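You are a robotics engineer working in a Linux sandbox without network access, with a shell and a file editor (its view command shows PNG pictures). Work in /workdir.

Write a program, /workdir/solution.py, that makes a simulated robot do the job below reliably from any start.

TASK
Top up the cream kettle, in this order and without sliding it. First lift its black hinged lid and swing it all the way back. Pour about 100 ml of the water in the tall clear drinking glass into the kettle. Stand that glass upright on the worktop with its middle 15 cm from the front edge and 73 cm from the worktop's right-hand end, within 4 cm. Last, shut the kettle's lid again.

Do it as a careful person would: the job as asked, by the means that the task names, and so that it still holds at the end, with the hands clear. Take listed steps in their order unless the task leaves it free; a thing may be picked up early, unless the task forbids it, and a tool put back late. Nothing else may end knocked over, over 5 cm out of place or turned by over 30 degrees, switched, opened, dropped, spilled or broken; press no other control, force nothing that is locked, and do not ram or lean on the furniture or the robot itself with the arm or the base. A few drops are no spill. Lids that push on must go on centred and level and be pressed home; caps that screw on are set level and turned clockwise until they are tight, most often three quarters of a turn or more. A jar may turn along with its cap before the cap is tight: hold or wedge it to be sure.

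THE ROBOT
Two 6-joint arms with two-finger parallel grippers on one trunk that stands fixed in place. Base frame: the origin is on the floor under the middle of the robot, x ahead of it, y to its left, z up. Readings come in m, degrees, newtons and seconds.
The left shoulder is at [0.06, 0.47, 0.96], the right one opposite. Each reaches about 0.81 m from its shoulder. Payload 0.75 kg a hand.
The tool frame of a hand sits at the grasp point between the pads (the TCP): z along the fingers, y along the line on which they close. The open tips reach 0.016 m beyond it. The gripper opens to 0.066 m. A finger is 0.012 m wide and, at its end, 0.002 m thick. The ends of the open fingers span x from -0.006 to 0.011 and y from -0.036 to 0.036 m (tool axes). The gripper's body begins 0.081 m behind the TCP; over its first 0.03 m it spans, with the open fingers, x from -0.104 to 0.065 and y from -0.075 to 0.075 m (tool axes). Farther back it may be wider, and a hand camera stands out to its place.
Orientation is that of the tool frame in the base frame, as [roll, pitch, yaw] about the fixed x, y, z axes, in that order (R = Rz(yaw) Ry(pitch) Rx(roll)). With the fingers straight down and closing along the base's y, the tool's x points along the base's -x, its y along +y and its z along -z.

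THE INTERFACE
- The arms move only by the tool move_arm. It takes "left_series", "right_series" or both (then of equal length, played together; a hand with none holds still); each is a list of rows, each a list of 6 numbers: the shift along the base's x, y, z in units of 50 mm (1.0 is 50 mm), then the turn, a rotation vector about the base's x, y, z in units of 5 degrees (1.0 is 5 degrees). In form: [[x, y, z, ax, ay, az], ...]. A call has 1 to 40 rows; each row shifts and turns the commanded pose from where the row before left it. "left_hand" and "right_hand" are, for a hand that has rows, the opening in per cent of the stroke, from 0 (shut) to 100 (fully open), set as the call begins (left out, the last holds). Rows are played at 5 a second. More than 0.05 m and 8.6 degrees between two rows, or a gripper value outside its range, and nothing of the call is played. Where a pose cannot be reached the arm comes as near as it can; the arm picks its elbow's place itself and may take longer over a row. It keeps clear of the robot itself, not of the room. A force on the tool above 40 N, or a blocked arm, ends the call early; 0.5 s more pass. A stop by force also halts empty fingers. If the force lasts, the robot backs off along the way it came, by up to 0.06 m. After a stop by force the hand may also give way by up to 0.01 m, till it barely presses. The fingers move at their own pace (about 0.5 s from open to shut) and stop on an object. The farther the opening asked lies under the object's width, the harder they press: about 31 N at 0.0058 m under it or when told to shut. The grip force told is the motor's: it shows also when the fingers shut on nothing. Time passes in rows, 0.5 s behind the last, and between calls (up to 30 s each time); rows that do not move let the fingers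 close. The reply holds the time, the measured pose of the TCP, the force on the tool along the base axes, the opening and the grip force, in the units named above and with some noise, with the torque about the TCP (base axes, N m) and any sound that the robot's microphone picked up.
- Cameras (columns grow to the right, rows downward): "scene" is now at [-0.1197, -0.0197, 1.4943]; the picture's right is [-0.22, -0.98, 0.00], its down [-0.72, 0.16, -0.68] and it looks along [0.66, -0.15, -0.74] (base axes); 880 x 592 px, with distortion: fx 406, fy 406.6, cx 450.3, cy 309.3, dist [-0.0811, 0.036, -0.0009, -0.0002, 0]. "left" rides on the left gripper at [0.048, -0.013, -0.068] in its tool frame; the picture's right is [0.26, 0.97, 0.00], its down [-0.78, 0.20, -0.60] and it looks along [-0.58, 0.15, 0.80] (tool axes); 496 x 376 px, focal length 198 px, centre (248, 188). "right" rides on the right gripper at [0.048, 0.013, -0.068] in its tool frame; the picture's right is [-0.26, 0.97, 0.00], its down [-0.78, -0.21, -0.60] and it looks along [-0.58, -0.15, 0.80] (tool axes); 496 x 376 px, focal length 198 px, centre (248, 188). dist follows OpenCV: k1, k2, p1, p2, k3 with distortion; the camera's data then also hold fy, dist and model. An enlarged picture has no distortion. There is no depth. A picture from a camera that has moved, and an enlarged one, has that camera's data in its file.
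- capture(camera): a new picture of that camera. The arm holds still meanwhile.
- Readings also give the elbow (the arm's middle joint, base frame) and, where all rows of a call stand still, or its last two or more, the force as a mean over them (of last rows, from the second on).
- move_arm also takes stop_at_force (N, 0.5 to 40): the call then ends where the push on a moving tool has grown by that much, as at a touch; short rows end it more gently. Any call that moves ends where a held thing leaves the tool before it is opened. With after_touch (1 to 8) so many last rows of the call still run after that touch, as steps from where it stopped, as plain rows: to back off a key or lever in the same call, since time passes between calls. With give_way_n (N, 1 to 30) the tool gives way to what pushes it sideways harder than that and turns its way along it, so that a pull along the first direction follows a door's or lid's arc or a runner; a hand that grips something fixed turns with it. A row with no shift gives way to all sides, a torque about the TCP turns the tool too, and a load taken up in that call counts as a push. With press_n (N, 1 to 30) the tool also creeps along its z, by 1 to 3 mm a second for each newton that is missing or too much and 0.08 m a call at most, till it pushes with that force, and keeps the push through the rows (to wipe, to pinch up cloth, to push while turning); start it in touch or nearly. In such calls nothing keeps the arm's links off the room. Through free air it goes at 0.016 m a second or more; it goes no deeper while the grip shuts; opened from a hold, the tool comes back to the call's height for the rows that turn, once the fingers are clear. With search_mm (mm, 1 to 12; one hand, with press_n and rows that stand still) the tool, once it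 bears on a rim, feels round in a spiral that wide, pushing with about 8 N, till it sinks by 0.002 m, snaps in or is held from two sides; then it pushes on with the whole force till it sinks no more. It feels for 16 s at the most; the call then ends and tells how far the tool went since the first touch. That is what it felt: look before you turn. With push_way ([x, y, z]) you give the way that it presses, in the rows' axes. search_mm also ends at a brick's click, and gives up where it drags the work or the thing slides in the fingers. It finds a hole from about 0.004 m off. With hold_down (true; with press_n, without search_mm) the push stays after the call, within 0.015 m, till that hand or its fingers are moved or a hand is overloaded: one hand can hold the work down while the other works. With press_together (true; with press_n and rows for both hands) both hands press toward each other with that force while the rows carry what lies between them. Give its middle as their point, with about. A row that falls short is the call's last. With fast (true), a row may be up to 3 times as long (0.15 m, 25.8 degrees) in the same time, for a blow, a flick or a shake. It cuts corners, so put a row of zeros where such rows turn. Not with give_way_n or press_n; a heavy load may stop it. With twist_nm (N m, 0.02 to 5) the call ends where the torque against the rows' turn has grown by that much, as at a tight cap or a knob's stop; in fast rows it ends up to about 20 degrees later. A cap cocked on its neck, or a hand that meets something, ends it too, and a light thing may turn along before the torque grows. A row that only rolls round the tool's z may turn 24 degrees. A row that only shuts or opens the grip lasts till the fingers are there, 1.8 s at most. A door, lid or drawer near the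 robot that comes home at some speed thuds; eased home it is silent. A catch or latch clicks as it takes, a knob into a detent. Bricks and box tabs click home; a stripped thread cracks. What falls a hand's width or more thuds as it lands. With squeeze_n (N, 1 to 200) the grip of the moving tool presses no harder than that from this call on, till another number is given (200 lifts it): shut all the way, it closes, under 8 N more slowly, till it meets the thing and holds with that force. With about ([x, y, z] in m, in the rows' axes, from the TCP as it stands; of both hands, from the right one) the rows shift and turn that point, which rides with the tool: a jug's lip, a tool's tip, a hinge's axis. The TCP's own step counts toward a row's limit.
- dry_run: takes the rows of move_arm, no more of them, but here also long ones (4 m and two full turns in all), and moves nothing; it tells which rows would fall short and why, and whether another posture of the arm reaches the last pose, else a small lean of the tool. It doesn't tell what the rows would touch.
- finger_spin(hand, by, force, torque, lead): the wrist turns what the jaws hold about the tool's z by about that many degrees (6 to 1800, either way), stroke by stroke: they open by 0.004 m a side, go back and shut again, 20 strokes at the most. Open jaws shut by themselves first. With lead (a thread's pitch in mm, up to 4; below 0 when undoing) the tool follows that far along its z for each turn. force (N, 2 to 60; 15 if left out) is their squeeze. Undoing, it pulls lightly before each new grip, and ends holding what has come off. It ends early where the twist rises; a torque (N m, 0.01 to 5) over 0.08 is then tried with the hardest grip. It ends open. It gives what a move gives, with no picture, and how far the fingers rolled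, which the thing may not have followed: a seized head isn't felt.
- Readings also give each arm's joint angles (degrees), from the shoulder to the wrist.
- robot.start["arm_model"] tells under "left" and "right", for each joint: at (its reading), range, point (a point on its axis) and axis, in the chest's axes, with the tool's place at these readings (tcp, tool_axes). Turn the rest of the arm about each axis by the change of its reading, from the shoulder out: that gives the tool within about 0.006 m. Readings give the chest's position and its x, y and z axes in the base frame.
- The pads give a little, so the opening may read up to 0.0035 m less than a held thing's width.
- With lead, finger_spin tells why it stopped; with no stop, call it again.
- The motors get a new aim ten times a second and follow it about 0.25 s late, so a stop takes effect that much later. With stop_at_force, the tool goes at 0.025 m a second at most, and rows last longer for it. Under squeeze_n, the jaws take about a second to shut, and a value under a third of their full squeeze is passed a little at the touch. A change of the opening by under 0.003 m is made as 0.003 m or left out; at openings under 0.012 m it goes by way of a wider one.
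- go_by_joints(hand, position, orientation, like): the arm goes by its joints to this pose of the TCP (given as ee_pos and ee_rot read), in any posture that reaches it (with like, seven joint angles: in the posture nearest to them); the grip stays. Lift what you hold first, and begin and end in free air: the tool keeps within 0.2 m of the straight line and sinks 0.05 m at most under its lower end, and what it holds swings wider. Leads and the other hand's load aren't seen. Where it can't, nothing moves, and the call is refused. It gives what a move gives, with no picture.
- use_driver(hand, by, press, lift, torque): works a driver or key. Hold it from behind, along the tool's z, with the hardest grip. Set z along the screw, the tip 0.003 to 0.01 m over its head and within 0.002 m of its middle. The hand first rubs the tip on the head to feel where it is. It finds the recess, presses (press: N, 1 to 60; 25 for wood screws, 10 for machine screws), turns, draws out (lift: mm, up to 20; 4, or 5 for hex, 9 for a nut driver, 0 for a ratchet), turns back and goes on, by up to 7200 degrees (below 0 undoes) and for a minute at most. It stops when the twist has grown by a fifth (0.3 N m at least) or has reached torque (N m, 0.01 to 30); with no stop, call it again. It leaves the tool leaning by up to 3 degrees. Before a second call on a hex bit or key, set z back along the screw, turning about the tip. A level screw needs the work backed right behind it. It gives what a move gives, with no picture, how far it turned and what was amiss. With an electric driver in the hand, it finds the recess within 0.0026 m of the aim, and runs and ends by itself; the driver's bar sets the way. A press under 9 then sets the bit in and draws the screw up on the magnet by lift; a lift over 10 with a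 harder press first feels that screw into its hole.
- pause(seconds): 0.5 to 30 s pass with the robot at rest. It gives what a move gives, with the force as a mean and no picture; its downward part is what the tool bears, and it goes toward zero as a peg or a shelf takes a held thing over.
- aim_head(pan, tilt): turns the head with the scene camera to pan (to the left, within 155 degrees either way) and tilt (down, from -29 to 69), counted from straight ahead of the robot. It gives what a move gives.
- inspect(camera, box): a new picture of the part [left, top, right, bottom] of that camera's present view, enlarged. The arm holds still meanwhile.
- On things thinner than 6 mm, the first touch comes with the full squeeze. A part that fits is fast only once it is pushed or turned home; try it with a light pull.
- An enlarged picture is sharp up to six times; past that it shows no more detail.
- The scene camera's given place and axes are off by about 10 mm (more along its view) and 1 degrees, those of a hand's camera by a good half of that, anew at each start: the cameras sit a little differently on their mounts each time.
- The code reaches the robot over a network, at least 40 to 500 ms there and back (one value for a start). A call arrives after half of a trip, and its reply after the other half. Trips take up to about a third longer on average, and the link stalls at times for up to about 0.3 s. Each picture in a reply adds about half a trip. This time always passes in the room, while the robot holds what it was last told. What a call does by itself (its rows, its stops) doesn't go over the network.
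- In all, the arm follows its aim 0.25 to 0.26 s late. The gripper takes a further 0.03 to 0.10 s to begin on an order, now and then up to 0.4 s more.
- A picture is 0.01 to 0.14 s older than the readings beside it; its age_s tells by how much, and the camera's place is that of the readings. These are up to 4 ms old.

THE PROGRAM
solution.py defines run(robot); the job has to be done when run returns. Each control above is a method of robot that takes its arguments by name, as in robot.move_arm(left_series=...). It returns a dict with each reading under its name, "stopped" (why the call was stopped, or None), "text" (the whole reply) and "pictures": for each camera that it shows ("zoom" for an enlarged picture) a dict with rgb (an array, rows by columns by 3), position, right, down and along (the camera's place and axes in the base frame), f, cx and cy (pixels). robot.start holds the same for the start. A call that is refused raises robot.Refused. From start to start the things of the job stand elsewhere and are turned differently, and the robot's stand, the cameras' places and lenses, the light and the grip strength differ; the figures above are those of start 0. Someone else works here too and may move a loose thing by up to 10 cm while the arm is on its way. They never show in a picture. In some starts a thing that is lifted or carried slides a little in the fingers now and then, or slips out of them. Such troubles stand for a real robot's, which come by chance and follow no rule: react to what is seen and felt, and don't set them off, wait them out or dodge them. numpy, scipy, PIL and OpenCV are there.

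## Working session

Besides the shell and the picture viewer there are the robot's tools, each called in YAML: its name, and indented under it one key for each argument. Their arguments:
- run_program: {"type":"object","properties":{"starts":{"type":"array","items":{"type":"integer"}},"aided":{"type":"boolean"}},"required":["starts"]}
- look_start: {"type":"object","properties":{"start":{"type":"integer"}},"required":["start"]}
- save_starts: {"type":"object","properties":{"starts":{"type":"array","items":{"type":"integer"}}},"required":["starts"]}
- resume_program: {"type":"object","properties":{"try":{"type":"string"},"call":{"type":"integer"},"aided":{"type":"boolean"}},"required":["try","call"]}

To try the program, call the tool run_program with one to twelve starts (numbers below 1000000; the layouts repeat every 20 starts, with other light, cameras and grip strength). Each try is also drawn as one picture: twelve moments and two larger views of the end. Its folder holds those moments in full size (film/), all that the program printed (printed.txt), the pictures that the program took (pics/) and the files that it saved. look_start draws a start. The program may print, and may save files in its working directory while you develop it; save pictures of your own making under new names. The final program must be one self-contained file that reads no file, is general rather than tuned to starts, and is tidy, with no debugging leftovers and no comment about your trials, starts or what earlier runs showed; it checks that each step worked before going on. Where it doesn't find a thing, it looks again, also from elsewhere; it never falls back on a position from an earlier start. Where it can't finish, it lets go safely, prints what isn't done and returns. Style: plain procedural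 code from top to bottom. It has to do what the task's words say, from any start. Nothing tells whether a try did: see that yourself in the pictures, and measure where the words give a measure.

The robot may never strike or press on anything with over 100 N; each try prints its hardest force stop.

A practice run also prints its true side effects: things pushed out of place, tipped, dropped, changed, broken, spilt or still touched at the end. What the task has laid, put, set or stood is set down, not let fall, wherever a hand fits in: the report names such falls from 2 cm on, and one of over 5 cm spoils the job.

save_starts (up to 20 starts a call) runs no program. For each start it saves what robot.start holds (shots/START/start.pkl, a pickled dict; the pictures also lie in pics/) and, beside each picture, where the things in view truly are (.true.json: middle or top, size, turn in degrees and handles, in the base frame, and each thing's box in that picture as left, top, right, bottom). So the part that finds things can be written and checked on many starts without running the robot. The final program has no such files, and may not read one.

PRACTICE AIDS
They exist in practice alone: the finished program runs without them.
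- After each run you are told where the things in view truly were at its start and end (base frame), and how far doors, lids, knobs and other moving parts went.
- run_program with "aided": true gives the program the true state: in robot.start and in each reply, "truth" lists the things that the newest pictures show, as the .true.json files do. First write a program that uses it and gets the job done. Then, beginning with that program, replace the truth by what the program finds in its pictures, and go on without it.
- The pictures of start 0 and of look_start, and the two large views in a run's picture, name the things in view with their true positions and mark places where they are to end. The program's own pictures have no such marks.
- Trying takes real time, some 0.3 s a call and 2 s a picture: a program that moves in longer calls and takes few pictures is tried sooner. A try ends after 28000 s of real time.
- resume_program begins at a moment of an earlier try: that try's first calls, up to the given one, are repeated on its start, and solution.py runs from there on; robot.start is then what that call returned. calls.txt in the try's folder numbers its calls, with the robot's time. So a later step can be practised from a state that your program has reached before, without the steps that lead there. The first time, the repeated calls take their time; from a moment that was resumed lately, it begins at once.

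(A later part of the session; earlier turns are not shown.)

run_program:
  starts: [130,131,132,133,134,135,136,137,138,139,143,147]

```text
start 130: the program ran to its end; ended at 258 s after 136 calls; force stops 0; side effects: none; picture: runs/031_start130/film.png
truly, at the start (base frame, m): kettle lid middle [0.39, -0.022, 1.109], turned to -0.0 degrees (shut 0.0, open 82.0); tall glass middle [0.356, -0.307, 0.985], turned -4.0 degrees; kettle middle [0.372, -0.001, 1.008], turned 133.0 degrees; deep worktop top [0.62, 0.17, 0.91], turned -90.0 degrees; dirty teaspoon middle [0.55, 0.39, 0.917], turned -78.0 degrees; dirty cereal bowl middle [0.652, 0.532, 0.95], turned -90.0 degrees; dirty side plate middle [0.655, 0.535, 0.92], turned -50.0 degrees; dirty mug middle [0.665, 0.375, 0.957], turned -140.0 degrees; dish towel middle [0.645, -0.322, 0.914], its own corners [[0.511, -0.16, 0.913], [0.521, -0.494, 0.913], [0.779, -0.483, 0.913], [0.767, -0.149, 0.914]], 99% lying open; cutlery drawer middle [0.443, 0.584, 0.748], slid to 0.0 (shut 0.0, open 0.4)
truly, at the end (base frame, m): kettle lid middle [0.391, -0.022, 1.109], turned to -0.0 degrees (shut 0.0, open 82.0); tall glass middle [0.389, 0.199, 0.985], turned 61.0 degrees; kettle middle [0.372, -0.001, 1.008], turned 133.0 degrees; deep worktop top [0.62, 0.17, 0.91], turned -90.0 degrees; kettle switch middle [0.426, 0.082, 0.932], turned to 0.0 degrees (shut 0.0, open 14.0); dirty teaspoon middle [0.55, 0.39, 0.917], turned -78.0 degrees
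truly, parts that move: kettle lid turns from 0 (shut) to 82 (open) degrees: -0 at the start, -0 to 82 on the way, -0 at the end; cutlery drawer slides from 0 (shut) to 400 (open) mm: 0 at the start, 0 to 0 on the way, 0 at the end; kettle switch turns from 0 (shut) to 14 (open) degrees: -0 at the start, -0 to -0 on the way, 0 at the end; tea drawer slides from 0 (shut) to 400 (open) mm: 0 at the start, 0 to 0 on the way, 0 at the end
Done: 108 ml poured.

start 131: the program ran to its end; ended at 268 s after 135 calls; force stops 0; side effects: none; picture: runs/031_start131/film.png
truly, at the start (base frame, m): kettle lid middle [0.429, 0.046, 1.109], turned to -0.0 degrees (shut 0.0, open 82.0); tall glass middle [0.396, -0.256, 0.985], turned 114.0 degrees; kettle middle [0.421, 0.019, 1.008], turned -104.0 degrees; deep worktop top [0.62, 0.17, 0.91], turned -90.0 degrees; dirty teaspoon middle [0.55, 0.39, 0.917], turned -78.0 degrees; dirty cereal bowl middle [0.652, 0.532, 0.95], turned -90.0 degrees; dirty side plate middle [0.655, 0.535, 0.92], turned -50.0 degrees; dirty mug middle [0.665, 0.375, 0.957], turned -140.0 degrees; dish towel middle [0.645, -0.322, 0.914], its own corners [[0.511, -0.16, 0.913], [0.521, -0.494, 0.913], [0.779, -0.483, 0.913], [0.767, -0.149, 0.914]], 99% lying open; cutlery drawer middle [0.443, 0.584, 0.748], slid to 0.0 (shut 0.0, open 0.4)
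truly, at the end (base frame, m): kettle lid middle [0.43, 0.046, 1.109], turned to -0.0 degrees (shut 0.0, open 82.0); tall glass middle [0.399, 0.187, 0.985], turned 166.0 degrees; kettle middle [0.422, 0.019, 1.008], turned -104.0 degrees; deep worktop top [0.62, 0.17, 0.91], turned -90.0 degrees
truly, parts that move: kettle lid turns from 0 (shut) to 82 (open) degrees: -0 at the start, -0 to 82 on the way, -0 at the end; cutlery drawer slides from 0 (shut) to 400 (open) mm: 0 at the start, 0 to 0 on the way, 0 at the end; kettle switch turns from 0 (shut) to 14 (open) degrees: -0 at the start, -0 to -0 on the way, 0 at the end; tea drawer slides from 0 (shut) to 400 (open) mm: 0 at the start, 0 to 0 on the way, 0 at the end
Done: 97 ml poured.

start 132: the program ran to its end; ended at 280 s after 160 calls; force stops 0; side effects: none; picture: runs/031_start132/film.png
truly, at the start (base frame, m): kettle lid middle [0.486, -0.086, 1.109], turned to -0.0 degrees (shut 0.0, open 82.0); tall glass middle [0.527, -0.349, 0.985], turned 56.0 degrees; kettle middle [0.492, -0.058, 1.008], turned 79.0 degrees; deep worktop top [0.72, 0.12, 0.91], turned -90.0 degrees
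truly, at the end (base frame, m): kettle lid middle [0.488, -0.084, 1.109], turned to -0.0 degrees (shut 0.0, open 82.0); tall glass middle [0.491, 0.15, 0.985], turned 109.0 degrees; kettle middle [0.493, -0.056, 1.008], turned 81.0 degrees; deep worktop top [0.72, 0.12, 0.91], turned -90.0 degrees
truly, parts that move: kettle lid turns from 0 (shut) to 82 (open) degrees: -0 at the start, -0 to 82 on the way, -0 at the end; tea drawer slides from 0 (shut) to 400 (open) mm: 0 at the start, 0 to 0 on the way, 0 at the end; kettle switch turns from 0 (shut) to 14 (open) degrees: 0 at the start, 0 to 0 on the way, 0 at the end; kitchen scale tare button slides from 0 (shut) to 2 (open) mm: -0 at the start, -0 to -0 on the way, -0 at the end; cutlery drawer slides from 0 (shut) to 400 (open) mm: 0 at the start, 0 to 0 on the way, 0 at the end
Done: 102 ml poured.

start 133: the program ran to its end; ended at 276 s after 168 calls; force stops 6, the hardest at 40 N; side effects: none; picture: runs/031_start133/film.png
truly, at the start (base frame, m): kettle lid middle [0.451, 0.044, 1.109], turned to -0.0 degrees (shut 0.0, open 82.0); tall glass middle [0.413, -0.167, 0.985], turned 175.0 degrees; kettle middle [0.425, 0.033, 1.008], turned -156.0 degrees; deep worktop top [0.62, 0.17, 0.91], turned -90.0 degrees; dirty teaspoon middle [0.55, 0.39, 0.917], turned -78.0 degrees; dirty cereal bowl middle [0.652, 0.532, 0.95], turned -90.0 degrees; kettle switch middle [0.364, 0.112, 0.932], turned to -0.0 degrees (shut 0.0, open 14.0); dirty side plate middle [0.655, 0.535, 0.92], turned -50.0 degrees; dirty mug middle [0.665, 0.375, 0.957], turned -140.0 degrees; cutlery drawer middle [0.443, 0.584, 0.748], slid to 0.0 (shut 0.0, open 0.4); dish towel middle [0.645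, -0.322, 0.914], its own corners [[0.511, -0.16, 0.913], [0.521, -0.494, 0.913], [0.779, -0.483, 0.913], [0.767, -0.149, 0.914]], 99% lying open
truly, at the end (base frame, m): kettle lid middle [0.449, 0.045, 1.109], turned to -0.0 degrees (shut 0.0, open 82.0); tall glass middle [0.389, 0.198, 0.985], turned -136.0 degrees; kettle middle [0.423, 0.034, 1.008], turned -156.0 degrees; deep worktop top [0.62, 0.17, 0.91], turned -90.0 degrees; dirty cereal bowl middle [0.652, 0.532, 0.95], turned -90.0 degrees; dirty teaspoon middle [0.55, 0.39, 0.917], turned -78.0 degrees; dirty side plate middle [0.655, 0.535, 0.92], turned -50.0 degrees
truly, parts that move: kettle lid turns from 0 (shut) to 82 (open) degrees: -0 at the start, -0 to 82 on the way, -0 at the end; kettle switch turns from 0 (shut) to 14 (open) degrees: -0 at the start, -0 to -0 on the way, 0 at the end; cutlery drawer slides from 0 (shut) to 400 (open) mm: 0 at the start, 0 to 0 on the way, 0 at the end; tea drawer slides from 0 (shut) to 400 (open) mm: 0 at the start, 0 to 0 on the way, 0 at the end
Trying again: the right arm was stopped: stopped in row 4 (right hand): the force on the tool passed its limit at 40 N (the readings are from after the stop); the commanded pose is now the measured one.
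Trying again: the right arm was stopped: stopped in row 3 (right hand): the force on the tool passed its limit at 40 N (the readings are from after the stop); the commanded pose is now the measured one.
Trying again: the right arm was stopped: stopped in row 3 (right hand): the force on the tool passed its limit at 40 N (the readings are from after the stop); the commanded pose is now the measured one.
Trying again: the right arm was stopped: stopped in row 3 (right hand): the force on the tool passed its limit at 40 N (the readings are from after the stop); the commanded pose is now the measured one.
Trying again: the right arm was stopped: stopped in row 3 (right hand): the force on the tool passed its limit at 40 N (the readings are from after the stop); the commanded pose is now the measured one.
Trying again: the right arm was stopped: stopped in row 3 (right hand): the force on the tool passed its limit at 40 N (the readings are from after the stop); the commanded pose is now the measured one.
Done: 117 ml poured.

start 134: the program ran to its end; ended at 283 s after 129 calls; force stops 0; side effects: none; picture: runs/031_start134/film.png
truly, at the start (base frame, m): kettle lid middle [0.47, -0.05, 1.109], turned to -0.0 degrees (shut 0.0, open 82.0); tall glass middle [0.437, -0.324, 0.985], turned 154.0 degrees; kettle middle [0.468, -0.022, 1.008], turned 96.0 degrees; deep worktop top [0.67, 0.17, 0.91], turned -90.0 degrees; dirty teaspoon middle [0.6, 0.39, 0.917], turned -78.0 degrees
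truly, at the end (base frame, m): kettle lid middle [0.472, -0.047, 1.109], turned to -0.0 degrees (shut 0.0, open 82.0); tall glass middle [0.449, 0.205, 0.985], turned -124.0 degrees; kettle middle [0.469, -0.019, 1.008], turned 99.0 degrees; deep worktop top [0.67, 0.17, 0.91], turned -90.0 degrees
truly, parts that move: kettle lid turns from 0 (shut) to 82 (open) degrees: -0 at the start, -0 to 82 on the way, -0 at the end; tea drawer slides from 0 (shut) to 400 (open) mm: 0 at the start, 0 to 0 on the way, 0 at the end; kettle switch turns from 0 (shut) to 14 (open) degrees: -0 at the start, -0 to -0 on the way, 0 at the end; kitchen scale tare button slides from 0 (shut) to 2 (open) mm: -0 at the start, -0 to -0 on the way, -0 at the end
Done: 107 ml poured.

start 135: the program ran to its end; ended at 290 s after 164 calls; force stops 1, the hardest at 40 N; side effects: none; picture: runs/031_start135/film.png
truly, at the start (base frame, m): kettle lid middle [0.529, -0.014, 1.109], turned to -0.0 degrees (shut 0.0, open 82.0); tall glass middle [0.431, -0.24, 0.985], turned -126.0 degrees; kettle middle [0.522, 0.013, 1.008], turned 104.0 degrees; deep worktop top [0.72, 0.17, 0.91], turned -90.0 degrees; dirty teaspoon middle [0.65, 0.39, 0.917], turned -78.0 degrees
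truly, at the end (base frame, m): kettle lid middle [0.531, -0.013, 1.109], turned to -0.0 degrees (shut 0.0, open 82.0); tall glass middle [0.493, 0.198, 0.985], turned -64.0 degrees; kettle middle [0.523, 0.014, 1.008], turned 106.0 degrees; deep worktop top [0.72, 0.17, 0.91], turned -90.0 degrees
truly, parts that move: kettle lid turns from 0 (shut) to 82 (open) degrees: -0 at the start, -0 to 82 on the way, -0 at the end; kettle switch turns from 0 (shut) to 14 (open) degrees: -0 at the start, -0 to -0 on the way, 0 at the end; tea drawer slides from 0 (shut) to 400 (open) mm: 0 at the start, 0 to 0 on the way, 0 at the end
Trying again: the left arm was stopped: stopped in row 5 (left hand): the force on the tool passed its limit at 40 N (the readings are from after the stop); the commanded pose is now the measured one.
Done: 115 ml poured.

start 136: the program ran to its end; ended at 269 s after 134 calls; force stops 0; side effects: none; picture: runs/031_start136/film.png
truly, at the start (base frame, m): kettle lid middle [0.538, -0.007, 1.109], turned to -0.0 degrees (shut 0.0, open 82.0); tall glass middle [0.507, -0.236, 0.985], turned -1.0 degrees; kettle middle [0.515, -0.023, 1.008], turned -142.0 degrees; deep worktop top [0.72, 0.12, 0.91], turned -90.0 degrees
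truly, at the end (base frame, m): kettle lid middle [0.537, -0.006, 1.109], turned to -0.0 degrees (shut 0.0, open 82.0); tall glass middle [0.492, 0.148, 0.985], turned 64.0 degrees; kettle middle [0.515, -0.023, 1.008], turned -142.0 degrees; deep worktop top [0.72, 0.12, 0.91], turned -90.0 degrees
truly, parts that move: kettle lid turns from 0 (shut) to 82 (open) degrees: -0 at the start, -0 to 82 on the way, -0 at the end; kettle switch turns from 0 (shut) to 14 (open) degrees: -0 at the start, -0 to -0 on the way, 0 at the end; tea drawer slides from 0 (shut) to 400 (open) mm: 0 at the start, 0 to 0 on the way, 0 at the end; cutlery drawer slides from 0 (shut) to 400 (open) mm: 0 at the start, 0 to 0 on the way, 0 at the end
Done: 94 ml poured.

start 137: the program ran to its end; ended at 236 s after 135 calls; force stops 0; side effects: none; picture: runs/031_start137/film.png
truly, at the start (base frame, m): kettle lid middle [0.551, -0.072, 1.109], turned to -0.0 degrees (shut 0.0, open 82.0); tall glass middle [0.479, -0.24, 0.985], turned -89.0 degrees; kettle middle [0.532, -0.052, 1.008], turned 135.0 degrees; deep worktop top [0.72, 0.12, 0.91], turned -90.0 degrees
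truly, at the end (base frame, m): kettle lid middle [0.551, -0.072, 1.109], turned to -0.0 degrees (shut 0.0, open 82.0); tall glass middle [0.492, 0.149, 0.985], turned -25.0 degrees; kettle middle [0.531, -0.052, 1.008], turned 135.0 degrees; deep worktop top [0.72, 0.12, 0.91], turned -90.0 degrees
truly, parts that move: kettle lid turns from 0 (shut) to 82 (open) degrees: -0 at the start, -0 to 81.9 on the way, -0 at the end; kettle switch turns from 0 (shut) to 14 (open) degrees: -0 at the start, -0 to -0 on the way, 0 at the end; tea drawer slides from 0 (shut) to 400 (open) mm: 0 at the start, 0 to 0 on the way, 0 at the end; kitchen scale tare button slides from 0 (shut) to 2 (open) mm: -0 at the start, -0 to -0 on the way, -0 at the end
Done: 108 ml poured.

start 138: the program ran to its end; ended at 232 s after 132 calls; force stops 0; side effects: none; picture: runs/031_start138/film.png
truly, at the start (base frame, m): kettle lid middle [0.368, -0.029, 1.109], turned to -0.0 degrees (shut 0.0, open 82.0); tall glass middle [0.395, -0.234, 0.985], turned -166.0 degrees; kettle middle [0.379, -0.003, 1.008], turned 68.0 degrees; deep worktop top [0.62, 0.17, 0.91], turned -90.0 degrees; dirty teaspoon middle [0.55, 0.39, 0.917], turned -78.0 degrees; dirty cereal bowl middle [0.652, 0.532, 0.95], turned -90.0 degrees; dirty side plate middle [0.655, 0.535, 0.92], turned -50.0 degrees; dirty mug middle [0.665, 0.375, 0.957], turned -140.0 degrees; cutlery drawer middle [0.443, 0.584, 0.748], slid to 0.0 (shut 0.0, open 0.4); dish towel middle [0.645, -0.322, 0.914], its own corners [[0.511, -0.16, 0.913], [0.521, -0.494, 0.913], [0.779, -0.483, 0.913], [0.767, -0.149, 0.914]], 99% lying open
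truly, at the end (base frame, m): kettle lid middle [0.368, -0.028, 1.109], turned to -0.0 degrees (shut 0.0, open 82.0); tall glass middle [0.393, 0.202, 0.985], turned -84.0 degrees; kettle middle [0.379, -0.002, 1.008], turned 67.0 degrees; deep worktop top [0.62, 0.17, 0.91], turned -90.0 degrees; dirty cereal bowl middle [0.652, 0.532, 0.95], turned -90.0 degrees; dirty teaspoon middle [0.55, 0.39, 0.917], turned -78.0 degrees
truly, parts that move: kettle lid turns from 0 (shut) to 82 (open) degrees: -0 at the start, -0 to 82 on the way, -0 at the end; cutlery drawer slides from 0 (shut) to 400 (open) mm: 0 at the start, 0 to 0 on the way, 0 at the end; tea drawer slides from 0 (shut) to 400 (open) mm: 0 at the start, 0 to 0 on the way, 0 at the end; kettle switch turns from 0 (shut) to 14 (open) degrees: 0 at the start, 0 to 0 on the way, 0 at the end
Done: 104 ml poured.

start 139: the program ran to its end; ended at 289 s after 158 calls; force stops 0; side effects: none; picture: runs/031_start139/film.png
truly, at the start (base frame, m): kettle lid middle [0.453, -0.033, 1.109], turned to -0.0 degrees (shut 0.0, open 82.0); tall glass middle [0.463, -0.306, 0.985], turned 67.0 degrees; kettle middle [0.45, -0.061, 1.008], turned -95.0 degrees; deep worktop top [0.72, 0.12, 0.91], turned -90.0 degrees
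truly, at the end (base frame, m): kettle lid middle [0.453, -0.035, 1.109], turned to -0.0 degrees (shut 0.0, open 82.0); tall glass middle [0.493, 0.148, 0.985], turned 150.0 degrees; kettle middle [0.449, -0.062, 1.008], turned -96.0 degrees; deep worktop top [0.72, 0.12, 0.91], turned -90.0 degrees
truly, parts that move: kettle lid turns from 0 (shut) to 82 (open) degrees: -0 at the start, -0 to 82 on the way, -0 at the end; kettle switch turns from 0 (shut) to 14 (open) degrees: -0 at the start, -0 to -0 on the way, 0 at the end; tea drawer slides from 0 (shut) to 400 (open) mm: 0 at the start, 0 to 0 on the way, 0 at the end; cutlery drawer slides from 0 (shut) to 400 (open) mm: 0 at the start, 0 to 0 on the way, 0 at the end
Trying again: the glass has slid in the fingers.
Done: 112 ml poured.

start 143: the program ran to its end; ended at 315 s after 165 calls; force stops 0; side effects: none; picture: runs/031_start143/film.png
truly, at the start (base frame, m): kettle lid middle [0.498, -0.052, 1.109], turned to -0.0 degrees (shut 0.0, open 82.0); tall glass middle [0.461, -0.372, 0.985], turned -24.0 degrees; kettle middle [0.471, -0.059, 1.008], turned -165.0 degrees; deep worktop top [0.72, 0.12, 0.91], turned -90.0 degrees
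truly, at the end (base frame, m): kettle lid middle [0.498, -0.051, 1.109], turned to -0.0 degrees (shut 0.0, open 82.0); tall glass middle [0.492, 0.15, 0.985], turned 30.0 degrees; kettle middle [0.471, -0.058, 1.008], turned -164.0 degrees; deep worktop top [0.72, 0.12, 0.91], turned -90.0 degrees
truly, parts that move: kettle lid turns from 0 (shut) to 82 (open) degrees: -0 at the start, -0 to 82 on the way, -0 at the end; kettle switch turns from 0 (shut) to 14 (open) degrees: -0 at the start, -0 to -0 on the way, 0 at the end; tea drawer slides from 0 (shut) to 400 (open) mm: 0 at the start, 0 to 0 on the way, 0 at the end; cutlery drawer slides from 0 (shut) to 400 (open) mm: 0 at the start, 0 to 0 on the way, 0 at the end
Done: 92 ml poured.

start 147: the program ran to its end; ended at 276 s after 158 calls; force stops 0; side effects: none; picture: runs/031_start147/film.png
truly, at the start (base frame, m): kettle lid middle [0.325, -0.091, 1.109], turned to -0.0 degrees (shut 0.0, open 82.0); tall glass middle [0.369, -0.283, 0.985], turned 127.0 degrees; kettle middle [0.325, -0.063, 1.008], turned 92.0 degrees; deep worktop top [0.62, 0.12, 0.91], turned -90.0 degrees; dirty teaspoon middle [0.55, 0.34, 0.917], turned -78.0 degrees; dirty cereal bowl middle [0.652, 0.482, 0.95], turned -90.0 degrees; dirty side plate middle [0.655, 0.485, 0.92], turned -50.0 degrees; dish towel middle [0.645, -0.372, 0.914], its own corners [[0.511, -0.21, 0.913], [0.521, -0.544, 0.913], [0.779, -0.533, 0.913], [0.767, -0.199, 0.914]], 99% lying open; cutlery drawer middle [0.443, 0.534, 0.748], slid to 0.0 (shut 0.0, open 0.4); dirty mug middle [0.665, 0.325, 0.957], turned -140.0 degrees
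truly, at the end (base frame, m): kettle lid middle [0.327, -0.088, 1.109], turned to -0.0 degrees (shut 0.0, open 82.0); tall glass middle [0.391, 0.148, 0.985], turned 177.0 degrees; kettle middle [0.326, -0.06, 1.008], turned 94.0 degrees; deep worktop top [0.62, 0.12, 0.91], turned -90.0 degrees; dirty cereal bowl middle [0.652, 0.482, 0.95], turned -90.0 degrees; dirty side plate middle [0.655, 0.485, 0.92], turned -50.0 degrees; dirty side plate middle [0.625, 0.695, 0.92], turned -90.0 degrees; dirty teaspoon middle [0.55, 0.34, 0.917], turned -78.0 degrees
truly, parts that move: kettle lid turns from 0 (shut) to 82 (open) degrees: -0 at the start, -0 to 82 on the way, -0 at the end; cutlery drawer slides from 0 (shut) to 400 (open) mm: 0 at the start, 0 to 0 on the way, 0 at the end; kettle switch turns from 0 (shut) to 14 (open) degrees: -0 at the start, -0 to -0 on the way, 0 at the end; tea drawer slides from 0 (shut) to 400 (open) mm: 0 at the start, 0 to 0 on the way, 0 at the end
Done: 110 ml poured.
```

```bash
cd /workdir; cmp solution.py final_b.py && echo same; ls runs | tail -30
```

```text
same
028_start122
028_start123
028_start124
028_start125
028_start126
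028_start127
028_start128
028_start129
029_start103
029_start123
029_start43
029_start87
030_start103
030_start107
030_start117
030_start123
030_start43
030_start87
031_start130
031_start131
031_start132
031_start133
031_start134
031_start135
031_start136
031_start137
031_start138
031_start139
031_start143
031_start147
```

```bash
cd /workdir; ls runs/031_start133 runs/031_start133/film; cat runs/031_start133/printed.txt; cat runs/031_start133/calls.txt | cut -c1-260
```

```text
runs/031_start133:
calls.txt
film
film.png
pics
printed.txt
solution.py

runs/031_start133/film:
00_0s.png
01_6s.png
02_27s.png
03_49s.png
04_75s.png
05_89s.png
06_115s.png
07_144s.png
08_172s.png
09_216s.png
10_251s.png
11_276s.png
Trying again: the right arm was stopped: stopped in row 4 (right hand): the force on the tool passed its limit at 40 N (the readings are from after the stop); the commanded pose is now the measured one.
Trying again: the right arm was stopped: stopped in row 3 (right hand): the force on the tool passed its limit at 40 N (the readings are from after the stop); the commanded pose is now the measured one.
Trying again: the right arm was stopped: stopped in row 3 (right hand): the force on the tool passed its limit at 40 N (the readings are from after the stop); the commanded pose is now the measured one.
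Trying again: the right arm was stopped: stopped in row 3 (right hand): the force on the tool passed its limit at 40 N (the readings are from after the stop); the commanded pose is now the measured one.
Trying again: the right arm was stopped: stopped in row 3 (right hand): the force on the tool passed its limit at 40 N (the readings are from after the stop); the commanded pose is now the measured one.
Trying again: the right arm was stopped: stopped in row 3 (right hand): the force on the tool passed its limit at 40 N (the readings are from after the stop); the commanded pose is now the measured one.
Done: 117 ml poured.
1 1.4 s aim_head
2 1.6 s capture
3 3.3 s aim_head
4 3.5 s capture
5 5.0 s aim_head
6 5.2 s capture
7 5.8 s capture
8 6.2 s inspect
9 7.5 s capture
10 8.2 s inspect
11 9.8 s move_arm
12 11.9 s go_by_joints
13 15.7 s move_arm
14 15.9 s inspect
15 16.3 s capture
16 21.4 s move_arm
17 21.6 s capture
18 26.8 s move_arm
19 26.9 s capture
20 32.1 s move_arm
21 32.3 s capture
22 37.4 s move_arm
23 38.7 s move_arm
24 40.0 s move_arm
25 41.3 s move_arm
26 43.1 s move_arm
27 44.6 s move_arm
28 46.1 s move_arm
29 47.6 s move_arm
30 49.1 s move_arm
31 51.0 s move_arm
32 52.9 s move_arm
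33 54.7 s move_arm
34 56.6 s move_arm
35 58.5 s move_arm
36 60.4 s move_arm
37 62.3 s move_arm
38 64.2 s move_arm
39 66.1 s move_arm
40 67.9 s move_arm
41 69.8 s move_arm
42 74.8 s move_arm
43 75.0 s capture
44 75.3 s inspect
45 76.7 s capture
46 77.2 s inspect
47 81.4 s move_arm
48 83.8 s go_by_joints
49 89.2 s move_arm
50 89.4 s capture
51 94.0 s move_arm
52 95.3 s move_arm
53 95.5 s capture
54 97.1 s move_arm
55 97.3 s capture
56 99.7 s move_arm
57 101.0 s move_arm
58 102.7 s move_arm
59 102.9 s capture
60 104.3 s inspect
61 106.5 s move_arm
62 110.6 s move_arm
63 110.8 s capture
64 114.6 s move_arm
65 114.8 s capture
66 116.5 s move_arm
67 116.7 s capture
68 119.1 s move_arm
69 119.2 s capture
70 121.8 s move_arm
71 121.9 s capture
72 124.7 s move_arm
73 124.9 s capture
74 125.3 s inspect
75 126.9 s move_arm
76 128.9 s move_arm
77 129.1 s capture
78 131.1 s move_arm
79 131.3 s capture
80 131.8 s inspect
81 133.3 s move_arm
82 133.5 s capture
83 135.5 s move_arm
84 135.6 s capture
85 136.0 s inspect
86 137.6 s move_arm
87 137.7 s capture
88 139.7 s move_arm
89 139.9 s capture
90 140.3 s inspect
91 141.8 s move_arm
92 142.0 s capture
93 144.0 s move_arm
94 144.1 s capture
95 144.5 s inspect
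96 146.1 s move_arm
97 146.3 s capture
98 148.2 s move_arm
99 148.4 s capture
100 148.9 s inspect
101 150.5 s move_arm
102 150.7 s capture
103 152.7 s move_arm
104 152.8 s capture
105 153.2 s inspect
106 153.6 s inspect
107 154.9 s move_arm
108 156.8 s move_arm
109 158.0 s move_arm
110 160.1 s move_arm
111 162.7 s move_arm
112 170.0 s move_arm
113 170.2 s capture
114 170.5 s inspect
115 171.8 s capture
116 172.3 s inspect
117 176.4 s move_arm
118 179.0 s go_by_joints
119 182.2 s move_arm
120 182.4 s capture
121 186.3 s move_arm
122 186.5 s capture
123 188.1 s move_arm
124 188.3 s capture
125 190.8 s move_arm
126 192.5 s move_arm
127 192.7 s capture
128 193.0 s inspect
129 195.4 s move_arm
130 198.5 s move_arm
131 198.7 s capture
132 201.8 s move_arm
133 202.0 s capture
134 204.7 s move_arm
135 204.9 s capture
136 205.3 s inspect
137 205.6 s inspect
138 210.3 s move_arm
139 216.2 s move_arm
140 218.8 s pause
141 223.9 s move_arm
142 224.1 s capture
143 228.0 s move_arm
144 228.2 s capture
145 231.9 s move_arm
146 232.1 s capture
147 233.6 s inspect
148 235.2 s move_arm
149 235.4 s inspect
150 237.6 s move_arm
151 240.1 s move_arm
152 241.6 s move_arm
153 244.2 s move_arm
154 248.7 s move_arm
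155 248.9 s capture
156 249.2 s inspect
157 250.6 s capture
158 251.2 s inspect
159 253.2 s move_arm
160 256.7 s go_by_joints
161 262.9 s move_arm
162 263.1 s inspect
163 268.4 s move_arm
164 273.6 s move_arm
165 273.8 s capture
166 274.2 s inspect
167 275.4 s capture
168 276.0 s inspect
```

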